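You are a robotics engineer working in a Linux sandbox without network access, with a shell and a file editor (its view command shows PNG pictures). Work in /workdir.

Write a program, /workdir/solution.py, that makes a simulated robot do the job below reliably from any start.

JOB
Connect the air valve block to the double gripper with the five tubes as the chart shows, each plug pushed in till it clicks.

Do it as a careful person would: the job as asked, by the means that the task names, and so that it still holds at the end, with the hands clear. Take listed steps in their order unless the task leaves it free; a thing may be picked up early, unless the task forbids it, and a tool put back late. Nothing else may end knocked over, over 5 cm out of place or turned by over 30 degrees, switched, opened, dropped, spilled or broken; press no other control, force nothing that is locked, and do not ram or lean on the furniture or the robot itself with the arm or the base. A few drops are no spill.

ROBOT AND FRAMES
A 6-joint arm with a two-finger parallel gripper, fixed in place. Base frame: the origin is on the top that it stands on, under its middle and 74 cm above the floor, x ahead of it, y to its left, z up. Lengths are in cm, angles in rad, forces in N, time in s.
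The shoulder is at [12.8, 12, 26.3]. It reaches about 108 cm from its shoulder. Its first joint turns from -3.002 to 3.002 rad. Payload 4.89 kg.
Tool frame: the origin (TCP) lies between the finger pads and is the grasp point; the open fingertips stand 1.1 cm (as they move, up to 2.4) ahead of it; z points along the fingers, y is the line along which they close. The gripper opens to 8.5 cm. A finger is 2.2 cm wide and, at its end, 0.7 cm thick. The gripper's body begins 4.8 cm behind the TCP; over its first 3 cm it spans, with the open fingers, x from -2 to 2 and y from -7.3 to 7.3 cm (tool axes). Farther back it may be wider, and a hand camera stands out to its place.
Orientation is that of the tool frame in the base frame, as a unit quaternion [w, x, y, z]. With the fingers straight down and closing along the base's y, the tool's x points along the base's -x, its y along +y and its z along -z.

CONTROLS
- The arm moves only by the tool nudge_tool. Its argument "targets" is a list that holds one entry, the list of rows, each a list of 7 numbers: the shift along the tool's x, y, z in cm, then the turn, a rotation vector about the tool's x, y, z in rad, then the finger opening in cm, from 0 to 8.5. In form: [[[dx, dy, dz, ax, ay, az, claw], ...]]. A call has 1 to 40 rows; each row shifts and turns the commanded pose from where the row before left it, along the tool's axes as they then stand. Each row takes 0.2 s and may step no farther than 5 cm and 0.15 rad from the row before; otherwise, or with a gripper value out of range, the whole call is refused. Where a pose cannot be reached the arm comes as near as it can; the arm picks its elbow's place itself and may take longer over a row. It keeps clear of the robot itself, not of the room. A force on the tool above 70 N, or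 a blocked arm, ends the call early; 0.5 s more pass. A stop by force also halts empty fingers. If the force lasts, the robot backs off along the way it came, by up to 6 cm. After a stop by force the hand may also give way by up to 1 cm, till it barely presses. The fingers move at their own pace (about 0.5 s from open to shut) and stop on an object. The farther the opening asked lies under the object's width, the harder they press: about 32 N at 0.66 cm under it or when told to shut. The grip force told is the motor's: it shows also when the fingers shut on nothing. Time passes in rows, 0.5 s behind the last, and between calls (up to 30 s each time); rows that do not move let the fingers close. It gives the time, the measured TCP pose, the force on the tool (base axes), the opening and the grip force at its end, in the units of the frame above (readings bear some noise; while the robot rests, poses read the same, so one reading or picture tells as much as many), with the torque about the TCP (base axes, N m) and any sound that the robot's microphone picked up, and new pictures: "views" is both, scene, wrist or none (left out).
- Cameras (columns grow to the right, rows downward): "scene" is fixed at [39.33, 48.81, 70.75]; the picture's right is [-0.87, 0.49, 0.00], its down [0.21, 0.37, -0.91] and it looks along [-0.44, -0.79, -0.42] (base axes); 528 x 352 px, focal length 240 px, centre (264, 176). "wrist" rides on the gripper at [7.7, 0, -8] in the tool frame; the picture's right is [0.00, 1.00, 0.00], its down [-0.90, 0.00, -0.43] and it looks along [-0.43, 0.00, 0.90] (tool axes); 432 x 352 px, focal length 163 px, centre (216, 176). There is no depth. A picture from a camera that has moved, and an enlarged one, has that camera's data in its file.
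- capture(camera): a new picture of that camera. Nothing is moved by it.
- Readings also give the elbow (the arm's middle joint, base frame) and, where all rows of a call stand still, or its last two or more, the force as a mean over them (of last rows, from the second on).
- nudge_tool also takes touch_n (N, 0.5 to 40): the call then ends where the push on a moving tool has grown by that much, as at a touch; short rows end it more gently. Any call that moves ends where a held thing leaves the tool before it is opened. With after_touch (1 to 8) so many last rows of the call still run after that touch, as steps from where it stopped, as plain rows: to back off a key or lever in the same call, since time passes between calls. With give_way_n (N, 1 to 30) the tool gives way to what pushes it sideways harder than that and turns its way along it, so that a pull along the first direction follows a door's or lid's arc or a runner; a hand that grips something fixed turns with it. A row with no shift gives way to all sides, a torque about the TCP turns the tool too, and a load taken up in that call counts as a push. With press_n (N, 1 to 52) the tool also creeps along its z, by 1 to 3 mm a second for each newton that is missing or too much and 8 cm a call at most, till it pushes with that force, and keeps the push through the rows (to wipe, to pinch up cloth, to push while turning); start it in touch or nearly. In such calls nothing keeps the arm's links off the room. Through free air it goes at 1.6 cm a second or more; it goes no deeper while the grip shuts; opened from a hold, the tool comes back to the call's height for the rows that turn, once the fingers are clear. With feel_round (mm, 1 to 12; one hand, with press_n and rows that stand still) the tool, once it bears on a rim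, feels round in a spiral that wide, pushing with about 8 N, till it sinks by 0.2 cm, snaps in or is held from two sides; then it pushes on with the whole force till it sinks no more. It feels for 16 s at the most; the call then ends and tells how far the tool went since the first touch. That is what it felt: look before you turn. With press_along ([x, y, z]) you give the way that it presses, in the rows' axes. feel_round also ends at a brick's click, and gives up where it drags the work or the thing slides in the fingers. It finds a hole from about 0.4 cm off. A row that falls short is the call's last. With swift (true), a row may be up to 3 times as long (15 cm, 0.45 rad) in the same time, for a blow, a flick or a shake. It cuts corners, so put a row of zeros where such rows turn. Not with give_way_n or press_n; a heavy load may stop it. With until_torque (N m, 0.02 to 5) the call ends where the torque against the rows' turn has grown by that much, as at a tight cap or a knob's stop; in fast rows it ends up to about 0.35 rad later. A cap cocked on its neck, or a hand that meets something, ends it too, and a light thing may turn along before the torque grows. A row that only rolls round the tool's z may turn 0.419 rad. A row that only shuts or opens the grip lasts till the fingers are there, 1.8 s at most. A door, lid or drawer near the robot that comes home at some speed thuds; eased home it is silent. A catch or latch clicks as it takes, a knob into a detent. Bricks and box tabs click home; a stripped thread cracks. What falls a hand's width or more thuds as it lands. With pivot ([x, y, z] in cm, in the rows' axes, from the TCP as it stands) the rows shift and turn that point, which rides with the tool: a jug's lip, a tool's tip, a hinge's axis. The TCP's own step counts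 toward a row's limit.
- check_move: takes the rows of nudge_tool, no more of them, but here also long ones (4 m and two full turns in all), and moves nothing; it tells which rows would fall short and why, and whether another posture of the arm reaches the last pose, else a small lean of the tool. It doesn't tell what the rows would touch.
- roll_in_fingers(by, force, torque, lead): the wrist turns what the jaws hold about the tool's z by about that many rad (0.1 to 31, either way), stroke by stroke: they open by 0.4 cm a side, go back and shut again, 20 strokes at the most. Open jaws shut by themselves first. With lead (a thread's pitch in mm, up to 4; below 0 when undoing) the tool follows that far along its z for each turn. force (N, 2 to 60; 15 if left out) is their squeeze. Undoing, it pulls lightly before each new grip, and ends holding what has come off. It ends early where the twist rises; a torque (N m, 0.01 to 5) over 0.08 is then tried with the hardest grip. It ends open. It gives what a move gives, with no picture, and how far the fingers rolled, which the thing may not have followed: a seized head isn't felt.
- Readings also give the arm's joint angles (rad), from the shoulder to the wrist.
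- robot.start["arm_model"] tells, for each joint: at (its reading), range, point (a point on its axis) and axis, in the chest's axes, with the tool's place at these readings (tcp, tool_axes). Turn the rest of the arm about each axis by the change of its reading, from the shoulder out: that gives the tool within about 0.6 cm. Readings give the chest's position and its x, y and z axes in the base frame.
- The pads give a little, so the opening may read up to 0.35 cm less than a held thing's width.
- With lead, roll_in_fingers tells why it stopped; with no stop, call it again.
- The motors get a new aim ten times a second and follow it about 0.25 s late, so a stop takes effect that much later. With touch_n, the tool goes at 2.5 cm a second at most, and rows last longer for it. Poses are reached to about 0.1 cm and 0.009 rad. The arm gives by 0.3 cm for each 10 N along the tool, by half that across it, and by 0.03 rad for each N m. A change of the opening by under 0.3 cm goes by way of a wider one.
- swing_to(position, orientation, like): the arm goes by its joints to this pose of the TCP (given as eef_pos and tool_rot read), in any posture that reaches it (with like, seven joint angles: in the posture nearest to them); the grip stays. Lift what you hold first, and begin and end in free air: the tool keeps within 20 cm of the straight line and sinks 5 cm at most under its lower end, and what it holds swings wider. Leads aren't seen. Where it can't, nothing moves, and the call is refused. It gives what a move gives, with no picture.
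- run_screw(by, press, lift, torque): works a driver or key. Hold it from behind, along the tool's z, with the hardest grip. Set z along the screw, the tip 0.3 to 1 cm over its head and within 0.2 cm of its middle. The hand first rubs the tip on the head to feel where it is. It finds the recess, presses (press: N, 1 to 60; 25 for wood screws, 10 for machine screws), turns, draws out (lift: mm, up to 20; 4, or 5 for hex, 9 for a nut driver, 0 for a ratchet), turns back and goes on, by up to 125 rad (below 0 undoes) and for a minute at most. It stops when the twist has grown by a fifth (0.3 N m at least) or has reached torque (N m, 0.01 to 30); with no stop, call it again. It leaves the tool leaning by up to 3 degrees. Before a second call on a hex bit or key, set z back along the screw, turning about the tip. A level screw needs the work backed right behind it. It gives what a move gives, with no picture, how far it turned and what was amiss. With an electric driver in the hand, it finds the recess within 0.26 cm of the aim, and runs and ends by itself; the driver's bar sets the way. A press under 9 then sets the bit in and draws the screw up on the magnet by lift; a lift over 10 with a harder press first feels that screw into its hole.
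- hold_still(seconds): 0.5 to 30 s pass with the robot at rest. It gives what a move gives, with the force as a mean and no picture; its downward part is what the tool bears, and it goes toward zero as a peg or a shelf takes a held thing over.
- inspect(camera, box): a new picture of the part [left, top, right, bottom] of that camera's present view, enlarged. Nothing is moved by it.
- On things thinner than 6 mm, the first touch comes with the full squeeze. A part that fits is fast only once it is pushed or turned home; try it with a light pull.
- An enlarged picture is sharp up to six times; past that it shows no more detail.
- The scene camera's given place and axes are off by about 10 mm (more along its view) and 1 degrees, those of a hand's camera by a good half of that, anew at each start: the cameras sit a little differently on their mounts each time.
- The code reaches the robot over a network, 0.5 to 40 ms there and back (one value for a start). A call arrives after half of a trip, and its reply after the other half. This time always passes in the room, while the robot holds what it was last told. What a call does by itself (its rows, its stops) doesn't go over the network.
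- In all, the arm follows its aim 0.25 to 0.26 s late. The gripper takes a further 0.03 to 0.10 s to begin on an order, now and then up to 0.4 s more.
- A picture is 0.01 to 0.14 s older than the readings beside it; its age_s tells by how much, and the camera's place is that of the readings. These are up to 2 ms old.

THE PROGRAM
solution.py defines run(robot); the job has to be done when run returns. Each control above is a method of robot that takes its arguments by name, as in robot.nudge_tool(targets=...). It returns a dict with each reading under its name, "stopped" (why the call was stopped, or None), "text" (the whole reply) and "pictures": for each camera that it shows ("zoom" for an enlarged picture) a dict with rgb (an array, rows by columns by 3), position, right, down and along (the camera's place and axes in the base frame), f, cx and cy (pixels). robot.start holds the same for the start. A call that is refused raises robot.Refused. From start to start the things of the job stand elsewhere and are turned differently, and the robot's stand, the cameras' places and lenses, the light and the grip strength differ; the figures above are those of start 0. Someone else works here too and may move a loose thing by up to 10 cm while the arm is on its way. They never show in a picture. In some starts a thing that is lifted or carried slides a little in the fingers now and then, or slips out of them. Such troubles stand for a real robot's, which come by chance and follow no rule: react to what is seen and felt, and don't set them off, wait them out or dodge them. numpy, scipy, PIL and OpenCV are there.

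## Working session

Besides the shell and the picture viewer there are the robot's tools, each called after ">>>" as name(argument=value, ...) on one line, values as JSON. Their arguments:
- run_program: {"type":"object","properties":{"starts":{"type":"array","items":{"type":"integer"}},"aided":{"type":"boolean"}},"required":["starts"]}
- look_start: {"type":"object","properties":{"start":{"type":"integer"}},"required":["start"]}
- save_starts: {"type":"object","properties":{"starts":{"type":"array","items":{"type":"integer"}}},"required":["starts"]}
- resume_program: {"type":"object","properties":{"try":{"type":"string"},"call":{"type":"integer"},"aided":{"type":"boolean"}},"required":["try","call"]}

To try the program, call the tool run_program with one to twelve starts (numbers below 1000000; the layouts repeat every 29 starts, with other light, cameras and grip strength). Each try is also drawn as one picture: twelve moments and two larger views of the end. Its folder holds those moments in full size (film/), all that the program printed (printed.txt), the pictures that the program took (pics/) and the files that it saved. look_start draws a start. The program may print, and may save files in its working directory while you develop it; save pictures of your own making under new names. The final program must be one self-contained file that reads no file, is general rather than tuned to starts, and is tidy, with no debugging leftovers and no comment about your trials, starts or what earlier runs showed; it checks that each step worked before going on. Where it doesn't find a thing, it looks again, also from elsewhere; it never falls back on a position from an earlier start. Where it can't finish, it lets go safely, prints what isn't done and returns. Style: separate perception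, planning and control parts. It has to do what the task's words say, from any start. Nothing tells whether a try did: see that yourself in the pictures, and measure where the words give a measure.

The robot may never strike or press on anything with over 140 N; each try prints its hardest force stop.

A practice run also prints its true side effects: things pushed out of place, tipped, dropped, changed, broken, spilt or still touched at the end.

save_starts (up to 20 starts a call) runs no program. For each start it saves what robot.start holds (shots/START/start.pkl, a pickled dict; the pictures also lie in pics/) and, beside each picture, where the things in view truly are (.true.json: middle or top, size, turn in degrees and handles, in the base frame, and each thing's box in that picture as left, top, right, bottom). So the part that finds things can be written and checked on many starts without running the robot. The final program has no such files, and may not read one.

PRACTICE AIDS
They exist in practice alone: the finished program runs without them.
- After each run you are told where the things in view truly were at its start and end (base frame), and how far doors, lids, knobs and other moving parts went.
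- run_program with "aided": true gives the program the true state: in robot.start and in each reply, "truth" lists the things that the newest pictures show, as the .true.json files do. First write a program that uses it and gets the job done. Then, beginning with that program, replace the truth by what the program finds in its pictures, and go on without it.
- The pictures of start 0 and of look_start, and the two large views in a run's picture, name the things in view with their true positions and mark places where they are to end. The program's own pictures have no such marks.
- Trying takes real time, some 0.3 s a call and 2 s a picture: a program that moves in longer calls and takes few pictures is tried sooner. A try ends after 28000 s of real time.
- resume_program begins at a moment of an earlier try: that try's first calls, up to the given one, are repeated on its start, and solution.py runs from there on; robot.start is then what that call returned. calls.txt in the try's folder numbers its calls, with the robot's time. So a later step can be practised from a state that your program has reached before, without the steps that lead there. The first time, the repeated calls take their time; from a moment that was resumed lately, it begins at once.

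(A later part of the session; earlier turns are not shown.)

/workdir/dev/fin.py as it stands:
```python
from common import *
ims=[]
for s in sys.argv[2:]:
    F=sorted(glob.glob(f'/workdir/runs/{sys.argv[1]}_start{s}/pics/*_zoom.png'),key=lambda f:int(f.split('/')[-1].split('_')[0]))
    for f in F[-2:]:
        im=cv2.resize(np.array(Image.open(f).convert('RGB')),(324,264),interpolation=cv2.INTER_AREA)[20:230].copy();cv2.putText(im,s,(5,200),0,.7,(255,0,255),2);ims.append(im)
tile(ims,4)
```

>>> run_program(starts=[291,292,294,295,297,298,301,302,303,305,306,308])

```text
start 291: the program ran to its end; ended at 983 s after 535 calls; force stops 0; side effects: none; picture: runs/031_start291/film.png
truly, at the start (base frame, cm): blue air tube middle [41.9, -52.3, 0.4]; blue tube plug middle [36.8, -22.3, 0.7], turned 26.0 degrees; red air tube middle [40.7, -44.6, 0.3]; red tube plug middle [43.6, -14.1, 0.7], turned 2.0 degrees; green air tube middle [33.2, -43.2, 0.3]; green tube plug middle [39.2, -13.7, 0.7], turned 175.0 degrees; yellow air tube middle [32.2, -37.1, 0.3]; yellow tube plug middle [34.7, -6.5, 0.7], turned -2.0 degrees; black air tube middle [34.9, -50.7, 0.4]; black tube plug middle [34.9, -21.0, 0.7], turned -170.0 degrees
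truly, at the end (base frame, cm): blue air tube middle [38.3, -53.1, 2.1]; blue tube plug middle [25.2, -38.2, 4.8], turned 86.0 degrees; red air tube middle [38.6, -50.8, 1.9]; red tube plug middle [25.2, -42.4, 4.8], turned 79.0 degrees; green air tube middle [37.1, -45.7, 1.7]; green tube plug middle [25.2, -64.0, 4.8], turned 96.0 degrees; green tube plug middle [25.2, -25.6, 4.8], turned 92.0 degrees; yellow air tube middle [38.5, -43.5, 1.8]; yellow tube plug middle [25.2, -59.8, 4.8], turned -92.0 degrees; yellow tube plug middle [25.2, -34.0, 4.8], turned -40.0 degrees; black air tube middle [37.4, -47.4, 2.0]; black tube plug middle [25.2, -55.6, 4.8], turned 79.0 degrees; black tube plug middle [25.2, -29.8, 4.8], turned -82.0 degrees
All five tubes are connected.

start 292: the program ran to its end; ended at 905 s after 467 calls; force stops 0; side effects: none; picture: runs/031_start292/film.png
truly, at the start (base frame, cm): blue air tube middle [40.6, -54.7, 0.3]; blue tube plug middle [40.9, -85.3, 0.7], turned 3.0 degrees; blue tube plug middle [40.9, -24.1, 0.7], turned 145.0 degrees; red air tube middle [39.6, -42.9, 0.4]; red tube plug middle [41.1, -73.6, 0.7], turned 5.0 degrees; red tube plug middle [38.4, -12.2, 0.7], turned -177.0 degrees; green air tube middle [34.6, -55.8, 0.3]; green tube plug middle [33.1, -86.5, 0.7], turned -1.0 degrees; green tube plug middle [36.0, -25.1, 0.7], turned -2.0 degrees; yellow air tube middle [29.6, -38.9, 0.3]; yellow tube plug middle [32.0, -69.5, 0.7], turned 5.0 degrees; yellow tube plug middle [27.1, -8.2, 0.7], turned -175.0 degrees; black air tube middle [27.7, -46.4, 0.3]; black tube plug middle [30.2, -77.0, 0.7], turned 6.0 degrees; black tube plug middle [25.2, -15.7, 0.7], turned 5.0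 degrees; air line chart middle [-0.6, -67.8, 13.3], turned 94.0 degrees
truly, at the end (base frame, cm): blue air tube middle [38.9, -54.8, 1.9]; blue tube plug middle [25.3, -38.2, 4.8], turned -54.0 degrees; red air tube middle [36.9, -49.2, 2.1]; red tube plug middle [25.3, -42.4, 4.8], turned -82.0 degrees; green air tube middle [37.9, -45.8, 1.7]; green tube plug middle [25.3, -25.6, 4.8], turned -85.0 degrees; yellow air tube middle [38.1, -45.0, 1.7]; yellow tube plug middle [25.3, -59.8, 4.8], turned 91.0 degrees; yellow tube plug middle [25.3, -34.0, 4.8], turned 90.0 degrees; black air tube middle [29.6, -42.5, 1.6]; black tube plug middle [25.3, -55.6, 4.8], turned -89.0 degrees; black tube plug middle [25.3, -29.8, 4.8], turned 90.0 degrees
All five tubes are connected.

start 294: the program ran to its end; ended at 833 s after 405 calls; force stops 0; side effects: none; picture: runs/031_start294/film.png
truly, at the start (base frame, cm): blue air tube middle [46.2, -46.6, 0.4]; blue tube plug middle [45.6, -16.1, 0.7], turned 8.0 degrees; red air tube middle [45.9, -36.0, 0.4]; red tube plug middle [45.3, -66.6, 0.7], turned -179.0 degrees; red tube plug middle [47.1, -5.4, 0.7], turned 2.0 degrees; green air tube middle [41.6, -43.8, 0.3]; green tube plug middle [41.7, -13.0, 0.7], turned 0.0 degrees; yellow air tube middle [45.8, -33.8, 0.3]; yellow tube plug middle [49.1, -64.3, 0.7], turned 3.0 degrees; yellow tube plug middle [42.0, -3.3, 0.7], turned -174.0 degrees; black air tube middle [34.9, -42.3, 0.3]; black tube plug middle [33.6, -11.6, 0.7], turned 3.0 degrees
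truly, at the end (base frame, cm): blue air tube middle [42.2, -46.9, 2.2]; blue tube plug middle [30.2, -33.2, 4.8], turned 82.0 degrees; red air tube middle [42.3, -44.5, 2.0]; red tube plug middle [30.2, -37.4, 4.8], turned 89.0 degrees; green air tube middle [42.5, -40.7, 1.7]; green tube plug middle [30.2, -20.6, 4.8], turned 52.0 degrees; yellow air tube middle [44.6, -40.3, 1.9]; yellow tube plug middle [30.2, -54.8, 4.8], turned 99.0 degrees; yellow tube plug middle [30.2, -29.0, 4.8], turned 65.0 degrees; black air tube middle [38.4, -40.3, 2.1]; black tube plug middle [30.2, -50.6, 4.8], turned 95.0 degrees; black tube plug middle [30.2, -24.8, 4.8], turned 90.0 degrees
All five tubes are connected.

start 295: the program ran to its end; ended at 1102 s after 581 calls; force stops 0; side effects: none; picture: runs/031_start295/film.png
truly, at the start (base frame, cm): blue air tube middle [44.0, -50.7, 0.3]; blue tube plug middle [43.7, -81.4, 0.7], turned -1.0 degrees; blue tube plug middle [44.3, -19.9, 0.7], turned 179.0 degrees; red air tube middle [39.7, -40.3, 0.3]; red tube plug middle [39.1, -9.6, 0.7], turned -179.0 degrees; green air tube middle [26.5, -38.1, 0.3]; green tube plug middle [25.9, -7.3, 0.7], turned 1.0 degrees; yellow air tube middle [35.7, -27.8, 0.3]; yellow tube plug middle [32.7, -58.4, 0.7], turned -5.0 degrees; yellow tube plug middle [38.4, 2.8, 0.7], turned 175.0 degrees; black air tube middle [30.2, -46.7, 0.3]; black tube plug middle [33.2, -77.3, 0.7], turned 7.0 degrees; air line chart middle [-6.9, -61.8, 13.3], turned 78.0 degrees
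truly, at the end (base frame, cm): blue air tube middle [38.3, -47.7, 1.9]; blue tube plug middle [25.3, -33.2, 4.8], turned 68.0 degrees; red air tube middle [38.2, -45.4, 1.9]; red tube plug middle [25.3, -37.4, 4.8], turned 81.0 degrees; green air tube middle [37.3, -39.5, 1.7]; green tube plug middle [25.3, -20.6, 4.8], turned 86.0 degrees; yellow air tube middle [36.5, -44.7, 2.1]; yellow tube plug middle [25.3, -54.8, 4.8], turned 90.0 degrees; yellow tube plug middle [25.3, -29.0, 4.8], turned -94.0 degrees; black air tube middle [36.3, -43.1, 2.0]; black tube plug middle [25.3, -50.6, 4.8], turned 92.0 degrees; black tube plug middle [25.3, -24.8, 4.8], turned -62.0 degrees
All five tubes are connected.

start 297: the program ran to its end; ended at 869 s after 463 calls; force stops 0; side effects: none; picture: runs/031_start297/film.png
truly, at the start (base frame, cm): blue air tube middle [42.1, -57.6, 0.3]; blue tube plug middle [40.0, -88.2, 0.7], turned -6.0 degrees; blue tube plug middle [43.8, -26.8, 0.7], turned 177.0 degrees; red air tube middle [36.5, -34.8, 0.3]; red tube plug middle [40.0, -65.0, 0.7], turned -173.0 degrees; red tube plug middle [33.7, -4.5, 0.7], turned 5.0 degrees; green air tube middle [36.2, -51.0, 0.5]; green tube plug middle [38.5, -81.7, 0.7], turned 3.0 degrees; green tube plug middle [31.7, -20.6, 0.7], turned -168.0 degrees; yellow air tube middle [31.8, -41.5, 0.4]; yellow tube plug middle [27.4, -71.9, 0.7], turned -8.0 degrees; yellow tube plug middle [36.3, -11.1, 0.7], turned 162.0 degrees; black air tube middle [33.1, -54.1, 0.3]; black tube plug middle [35.3, -84.7, 0.7], turned 5.0 degrees; black tube plug middle [30.8, -23.5, 0.7], turned 178.0 degrees; air line chart middle [2.3, -69.0, 13.3], turned 96.0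 degrees
truly, at the end (base frame, cm): blue air tube middle [38.9, -55.1, 1.9]; blue tube plug middle [25.3, -72.4, 4.8], turned -71.0 degrees; blue tube plug middle [25.3, -38.2, 4.8], turned -87.0 degrees; red air tube middle [37.0, -48.9, 2.0]; red tube plug middle [25.4, -68.2, 4.8], turned -96.0 degrees; red tube plug middle [25.3, -42.4, 4.8], turned 88.0 degrees; green air tube middle [37.9, -44.6, 1.7]; green tube plug middle [25.3, -64.0, 4.8], turned 89.0 degrees; green tube plug middle [25.3, -25.6, 4.8], turned -89.0 degrees; yellow air tube middle [37.9, -43.2, 1.8]; yellow tube plug middle [25.3, -59.8, 4.8], turned -93.0 degrees; yellow tube plug middle [25.3, -34.0, 4.8], turned 81.0 degrees; black air tube middle [37.9, -44.8, 1.9]; black tube plug middle [25.3, -55.6, 4.8], turned 95.0 degrees; black tube plug middle [25.3, -29.8, 4.8], turned -83.0 degrees
All five tubes are connected.

start 298: the program ran to its end; ended at 814 s after 415 calls; force stops 0; side effects: none; picture: runs/031_start298/film.png
truly, at the start (base frame, cm): blue air tube middle [48.1, -51.0, 0.3]; blue tube plug middle [47.7, -81.8, 0.7], turned -1.0 degrees; red air tube middle [45.9, -31.4, 0.3]; red tube plug middle [45.1, -62.1, 0.7], turned -1.0 degrees; red tube plug middle [46.7, -0.7, 0.7], turned 178.0 degrees; green air tube middle [42.3, -44.1, 0.3]; green tube plug middle [41.9, -74.8, 0.7], turned 1.0 degrees; green tube plug middle [42.7, -13.3, 0.7], turned -1.0 degrees; yellow air tube middle [35.2, -35.0, 0.5]; yellow tube plug middle [32.8, -65.5, 0.7], turned 166.0 degrees; yellow tube plug middle [35.2, -4.3, 0.7], turned -3.0 degrees; black air tube middle [31.1, -52.5, 0.3]; black tube plug middle [30.0, -83.2, 0.7], turned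 -3.0 degrees; black tube plug middle [32.6, -21.9, 0.7], turned 171.0 degrees
truly, at the end (base frame, cm): blue air tube middle [43.8, -49.6, 1.9]; blue tube plug middle [30.3, -33.2, 4.8], turned 67.0 degrees; red air tube middle [41.8, -43.8, 2.0]; red tube plug middle [30.3, -37.4, 4.8], turned 84.0 degrees; green air tube middle [42.9, -40.3, 1.7]; green tube plug middle [30.3, -59.0, 4.8], turned 90.0 degrees; green tube plug middle [30.3, -20.6, 4.8], turned -76.0 degrees; yellow air tube middle [42.5, -39.8, 1.8]; yellow tube plug middle [30.3, -54.8, 4.8], turned -91.0 degrees; yellow tube plug middle [30.3, -29.0, 4.8], turned -44.0 degrees; black air tube middle [37.7, -40.6, 1.8]; black tube plug middle [30.3, -50.6, 4.8], turned -91.0 degrees; black tube plug middle [30.3, -24.8, 4.8], turned 125.0 degrees
All five tubes are connected.

start 301: the program ran to its end; ended at 716 s after 359 calls; force stops 0; side effects: none; picture: runs/031_start301/film.png
truly, at the start (base frame, cm): blue air tube middle [40.5, -60.0, 0.3]; blue tube plug middle [38.8, -90.7, 0.7], turned -3.0 degrees; blue tube plug middle [42.3, -29.3, 0.7], turned 176.0 degrees; red air tube middle [39.7, -42.0, 0.3]; red tube plug middle [40.5, -72.6, 0.7], turned 17.0 degrees; red tube plug middle [39.9, -11.3, 0.7], turned 180.0 degrees; green air tube middle [34.0, -58.5, 0.3]; green tube plug middle [33.0, -89.2, 0.7], turned -2.0 degrees; green tube plug middle [35.1, -27.7, 0.7], turned -2.0 degrees; yellow air tube middle [28.8, -42.8, 0.4]; yellow tube plug middle [37.8, -71.6, 0.7], turned 30.0 degrees; yellow tube plug middle [24.9, -12.4, 0.7], turned -171.0 degrees; black air tube middle [30.5, -43.7, 0.3]; black tube plug middle [29.3, -74.2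, 0.7], turned 177.0 degrees; black tube plug middle [32.2, -13.1, 0.7], turned 176.0 degrees
truly, at the end (base frame, cm): blue air tube middle [39.0, -55.3, 1.9]; blue tube plug middle [25.3, -38.2, 4.8], turned -52.0 degrees; red air tube middle [37.2, -49.2, 2.1]; red tube plug middle [25.3, -42.4, 4.8], turned -86.0 degrees; green air tube middle [37.8, -45.4, 1.8]; green tube plug middle [25.3, -64.0, 4.8], turned -93.0 degrees; green tube plug middle [25.3, -25.6, 4.8], turned -88.0 degrees; yellow air tube middle [36.8, -42.3, 2.2]; yellow tube plug middle [25.3, -59.8, 4.8], turned -90.0 degrees; yellow tube plug middle [25.3, -34.0, 4.8], turned -85.0 degrees; black air tube middle [35.5, -42.8, 1.9]; black tube plug middle [25.3, -55.6, 4.8], turned -90.0 degrees; black tube plug middle [25.3, -29.8, 4.8], turned 90.0 degrees
All five tubes are connected.

start 302: the program ran to its end; ended at 805 s after 408 calls; force stops 0; side effects: none; picture: runs/031_start302/film.png
truly, at the start (base frame, cm): blue air tube middle [44.1, -38.3, 0.3]; blue tube plug middle [43.7, -69.1, 0.7], turned -1.0 degrees; blue tube plug middle [44.5, -7.6, 0.7], turned 0.0 degrees; red air tube middle [41.5, -27.3, 0.3]; red tube plug middle [38.9, -58.0, 0.7], turned -4.0 degrees; red tube plug middle [43.6, 3.4, 0.7], turned 175.0 degrees; green air tube middle [36.1, -41.7, 0.3]; green tube plug middle [34.5, -71.4, 0.7], turned 7.0 degrees; green tube plug middle [35.5, -12.2, 0.7], turned -164.0 degrees; yellow air tube middle [35.7, -27.8, 0.4]; yellow tube plug middle [33.8, -55.6, 0.7], turned -154.0 degrees; yellow tube plug middle [38.5, 0.7, 0.7], turned 19.0 degrees; black air tube middle [28.5, -38.1, 0.3]; black tube plug middle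 [29.5, -68.9, 0.7], turned 175.0 degrees; black tube plug middle [27.5, -7.4, 0.7], turned 2.0 degrees
truly, at the end (base frame, cm): blue air tube middle [38.1, -43.4, 2.0]; blue tube plug middle [25.2, -28.2, 4.8], turned 84.0 degrees; red air tube middle [37.8, -39.8, 2.2]; red tube plug middle [25.1, -32.4, 4.8], turned 14.0 degrees; green air tube middle [37.3, -36.5, 1.7]; green tube plug middle [25.2, -54.0, 4.8], turned 93.0 degrees; green tube plug middle [25.2, -15.6, 4.8], turned -83.0 degrees; yellow air tube middle [39.0, -33.5, 1.9]; yellow tube plug middle [25.2, -49.8, 4.8], turned 89.0 degrees; yellow tube plug middle [25.2, -24.0, 4.8], turned 86.0 degrees; black air tube middle [31.3, -34.1, 1.8]; black tube plug middle [25.2, -45.6, 4.8], turned -107.0 degrees; black tube plug middle [25.1, -19.8, 4.8], turned 90.0 degrees
All five tubes are connected.

start 303: the program ran to its end; ended at 1114 s after 543 calls; force stops 0; side effects: none; picture: runs/031_start303/film.png
truly, at the start (base frame, cm): blue air tube middle [57.2, -20.8, 0.4]; blue tube plug middle [81.4, -39.5, 0.7], turned 52.0 degrees; red air tube middle [47.4, -9.8, 0.3]; red tube plug middle [65.8, -34.4, 0.7], turned -144.0 degrees; green air tube middle [56.6, -12.2, 0.3]; green tube plug middle [78.6, -33.7, 0.7], turned 46.0 degrees; green tube plug middle [36.3, 10.7, 0.7], turned -148.0 degrees; yellow air tube middle [35.8, -5.6, 0.3]; yellow tube plug middle [58.1, -26.7, 0.7], turned 46.0 degrees; yellow tube plug middle [13.5, 15.6, 0.7], turned -134.0 degrees; black air tube middle [48.7, -3.8, 0.4]; black tube plug middle [65.6, -28.8, 0.7], turned 40.0 degrees; black tube plug middle [30.8, 20.4, 0.7], turned -132.0 degrees
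truly, at the end (base frame, cm): blue air tube middle [55.3, -11.3, 1.5]; blue tube plug middle [37.8, -9.1, 4.8], turned 10.0 degrees; red air tube middle [53.5, -15.8, 1.8]; red tube plug middle [40.8, -12.1, 4.8], turned -29.0 degrees; green air tube middle [52.5, -6.7, 1.7]; green tube plug middle [56.0, -27.4, 4.8], turned 136.0 degrees; green tube plug middle [28.9, -0.2, 4.8], turned 133.0 degrees; yellow air tube middle [54.0, -8.0, 1.9]; yellow tube plug middle [53.1, -24.4, 4.8], turned 137.0 degrees; yellow tube plug middle [34.9, -6.2, 4.8], turned 134.0 degrees; black air tube middle [52.7, -3.7, 1.7]; black tube plug middle [50.1, -21.5, 4.8], turned 139.0 degrees; black tube plug middle [31.9, -3.2, 4.8], turned -41.0 degrees
All five tubes are connected.

start 305: the program ran to its end; ended at 772 s after 378 calls; force stops 0; side effects: none; picture: runs/031_start305/film.png
truly, at the start (base frame, cm): blue air tube middle [48.9, -46.2, 0.3]; blue tube plug middle [48.7, -76.9, 0.7], turned 0.0 degrees; blue tube plug middle [49.1, -15.4, 0.7], turned 179.0 degrees; red air tube middle [45.7, -37.6, 0.3]; red tube plug middle [46.1, -68.4, 0.7], turned 1.0 degrees; red tube plug middle [45.4, -6.9, 0.7], turned -180.0 degrees; green air tube middle [41.0, -51.6, 0.3]; green tube plug middle [39.8, -81.9, 0.7], turned 0.0 degrees; green tube plug middle [40.5, -21.5, 0.7], turned 168.0 degrees; yellow air tube middle [38.8, -43.1, 0.3]; yellow tube plug middle [38.4, -73.2, 0.7], turned 9.0 degrees; yellow tube plug middle [42.1, -12.9, 0.7], turned -179.0 degrees; black air tube middle [32.0, -50.4, 0.3]; black tube plug middle [31.2, -81.1, 0.7], turned 0.0 degrees; black tube plug middle [32.8, -19.6, 0.7], turned -1.0 degrees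; air line chart middle [6.6, -67.3, 13.3], turned 90.0 degrees
truly, at the end (base frame, cm): blue air tube middle [43.4, -48.4, 1.9]; blue tube plug middle [30.3, -33.2, 4.8], turned 82.0 degrees; red air tube middle [42.2, -44.5, 2.2]; red tube plug middle [30.3, -37.4, 4.8], turned 82.0 degrees; green air tube middle [42.3, -42.0, 1.7]; green tube plug middle [30.3, -59.0, 4.8], turned 92.0 degrees; green tube plug middle [30.3, -20.6, 4.8], turned 82.0 degrees; yellow air tube middle [43.2, -39.1, 1.9]; yellow tube plug middle [30.3, -54.8, 4.8], turned -95.0 degrees; yellow tube plug middle [30.3, -29.0, 4.8], turned 85.0 degrees; black air tube middle [36.0, -39.9, 1.7]; black tube plug middle [30.4, -50.6, 4.8], turned -104.0 degrees; black tube plug middle [30.3, -24.8, 4.8], turned 91.0 degrees
All five tubes are connected.

start 306: the program ran to its end; ended at 1037 s after 491 calls; force stops 0; side effects: none; picture: runs/031_start306/film.png
truly, at the start (base frame, cm): blue air tube middle [32.1, -57.3, 0.4]; blue tube plug middle [35.7, -87.8, 0.7], turned -175.0 degrees; blue tube plug middle [30.4, -26.8, 0.7], turned -3.0 degrees; red air tube middle [45.1, -40.8, 0.3]; red tube plug middle [44.0, -71.5, 0.7], turned -1.0 degrees; red tube plug middle [46.2, -10.0, 0.7], turned 177.0 degrees; green air tube middle [40.2, -48.9, 0.3]; green tube plug middle [38.8, -79.6, 0.7], turned 175.0 degrees; green tube plug middle [41.6, -18.2, 0.7], turned -3.0 degrees; yellow air tube middle [38.0, -33.6, 0.3]; yellow tube plug middle [37.2, -64.4, 0.7], turned 178.0 degrees; yellow tube plug middle [38.9, -2.9, 0.7], turned -2.0 degrees; black air tube middle [35.4, -42.9, 0.3]; black tube plug middle [38.2, -73.3, 0.7], turned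 13.0 degrees; black tube plug middle [33.6, -12.3, 0.7], turned -177.0 degrees; air line chart middle [6.6, -69.0, 13.3], turned 97.0 degrees
truly, at the end (base frame, cm): blue air tube middle [41.1, -47.1, 1.7]; blue tube plug middle [30.3, -67.4, 4.8], turned -88.0 degrees; blue tube plug middle [30.3, -33.2, 4.8], turned 90.0 degrees; red air tube middle [41.0, -43.7, 1.8]; red tube plug middle [30.3, -63.2, 4.8], turned 145.0 degrees; red tube plug middle [30.3, -37.4, 4.8], turned 88.0 degrees; green air tube middle [42.9, -40.2, 1.6]; green tube plug middle [30.3, -59.0, 4.8], turned 93.0 degrees; green tube plug middle [30.3, -20.6, 4.8], turned -87.0 degrees; yellow air tube middle [43.0, -37.3, 1.5]; yellow tube plug middle [30.3, -54.8, 4.8], turned -97.0 degrees; yellow tube plug middle [30.3, -29.0, 4.8], turned 87.0 degrees; black air tube middle [36.4, -37.3, 1.5]; black tube plug middle [30.3, -50.6, 4.8], turned 91.0 degrees; black tube plug middle [30.3, -24.8, 4.8], turned 89.0 degrees
Trying again: the fingers have met something on the way down.
Trying again: the fingers have met something on the way down.
Trying again: the fingers have met something on the way down.
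All five tubes are connected.

start 308: the program ran to its end; ended at 882 s after 438 calls; force stops 0; side effects: none; picture: runs/031_start308/film.png
truly, at the start (base frame, cm): blue air tube middle [33.3, -62.0, 0.5]; blue tube plug middle [33.8, -92.0, 0.7], turned 9.0 degrees; blue tube plug middle [27.1, -33.1, 0.7], turned -168.0 degrees; red air tube middle [41.3, -49.0, 0.3]; red tube plug middle [39.4, -79.7, 0.7], turned -3.0 degrees; red tube plug middle [43.3, -18.3, 0.7], turned 176.0 degrees; green air tube middle [36.9, -55.3, 0.3]; green tube plug middle [38.3, -86.0, 0.7], turned 3.0 degrees; green tube plug middle [35.4, -24.6, 0.7], turned 3.0 degrees; yellow air tube middle [31.3, -37.1, 0.3]; yellow tube plug middle [27.4, -67.3, 0.7], turned 9.0 degrees; yellow tube plug middle [35.0, -6.8, 0.7], turned 173.0 degrees; black air tube middle [26.7, -44.8, 0.3]; black tube plug middle [29.6, -75.4, 0.7], turned -175.0 degrees; black tube plug middle [23.7, -14.2, 0.7], turned 13.0 degrees
truly, at the end (base frame, cm): blue air tube middle [37.9, -53.7, 1.7]; blue tube plug middle [25.3, -38.2, 4.8], turned 85.0 degrees; red air tube middle [39.2, -52.2, 1.8]; red tube plug middle [25.3, -42.4, 4.8], turned -78.0 degrees; green air tube middle [37.5, -46.8, 1.7]; green tube plug middle [25.3, -64.0, 4.8], turned 155.0 degrees; green tube plug middle [25.3, -25.6, 4.8], turned -88.0 degrees; yellow air tube middle [37.0, -45.0, 1.7]; yellow tube plug middle [25.3, -59.8, 4.8], turned 89.0 degrees; yellow tube plug middle [25.3, -34.0, 4.8], turned 89.0 degrees; black air tube middle [31.8, -42.0, 1.5]; black tube plug middle [25.3, -55.6, 4.8], turned -91.0 degrees; black tube plug middle [25.3, -29.8, 4.8], turned 90.0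 degrees
All five tubes are connected.
```

```bash
cd /workdir; cmp solution.py dev/final_031.py && echo same; python3 dev/fin.py 031 291 292 294 295 297 298 301 302 303 305 306 308; for s in 291 292 294 295 297 298 301 302 303 305 306 308; do echo $s: $(sort runs/031_start$s/printed.txt | uniq -c); done; ls runs/031_start306; head -5 runs/031_start306/calls.txt
```

```text
same
291: 1 All five tubes are connected.
292: 1 All five tubes are connected.
294: 1 All five tubes are connected.
295: 1 All five tubes are connected.
297: 1 All five tubes are connected.
298: 1 All five tubes are connected.
301: 1 All five tubes are connected.
302: 1 All five tubes are connected.
303: 1 All five tubes are connected.
305: 1 All five tubes are connected.
306: 1 All five tubes are connected. 3 Trying again: the fingers have met something on the way down.
308: 1 All five tubes are connected.
calls.txt
film
film.png
pics
printed.txt
solution.py
1 0.1 s inspect
2 0.1 s inspect
3 0.1 s inspect
4 0.1 s inspect
5 10.3 s nudge_tool
```

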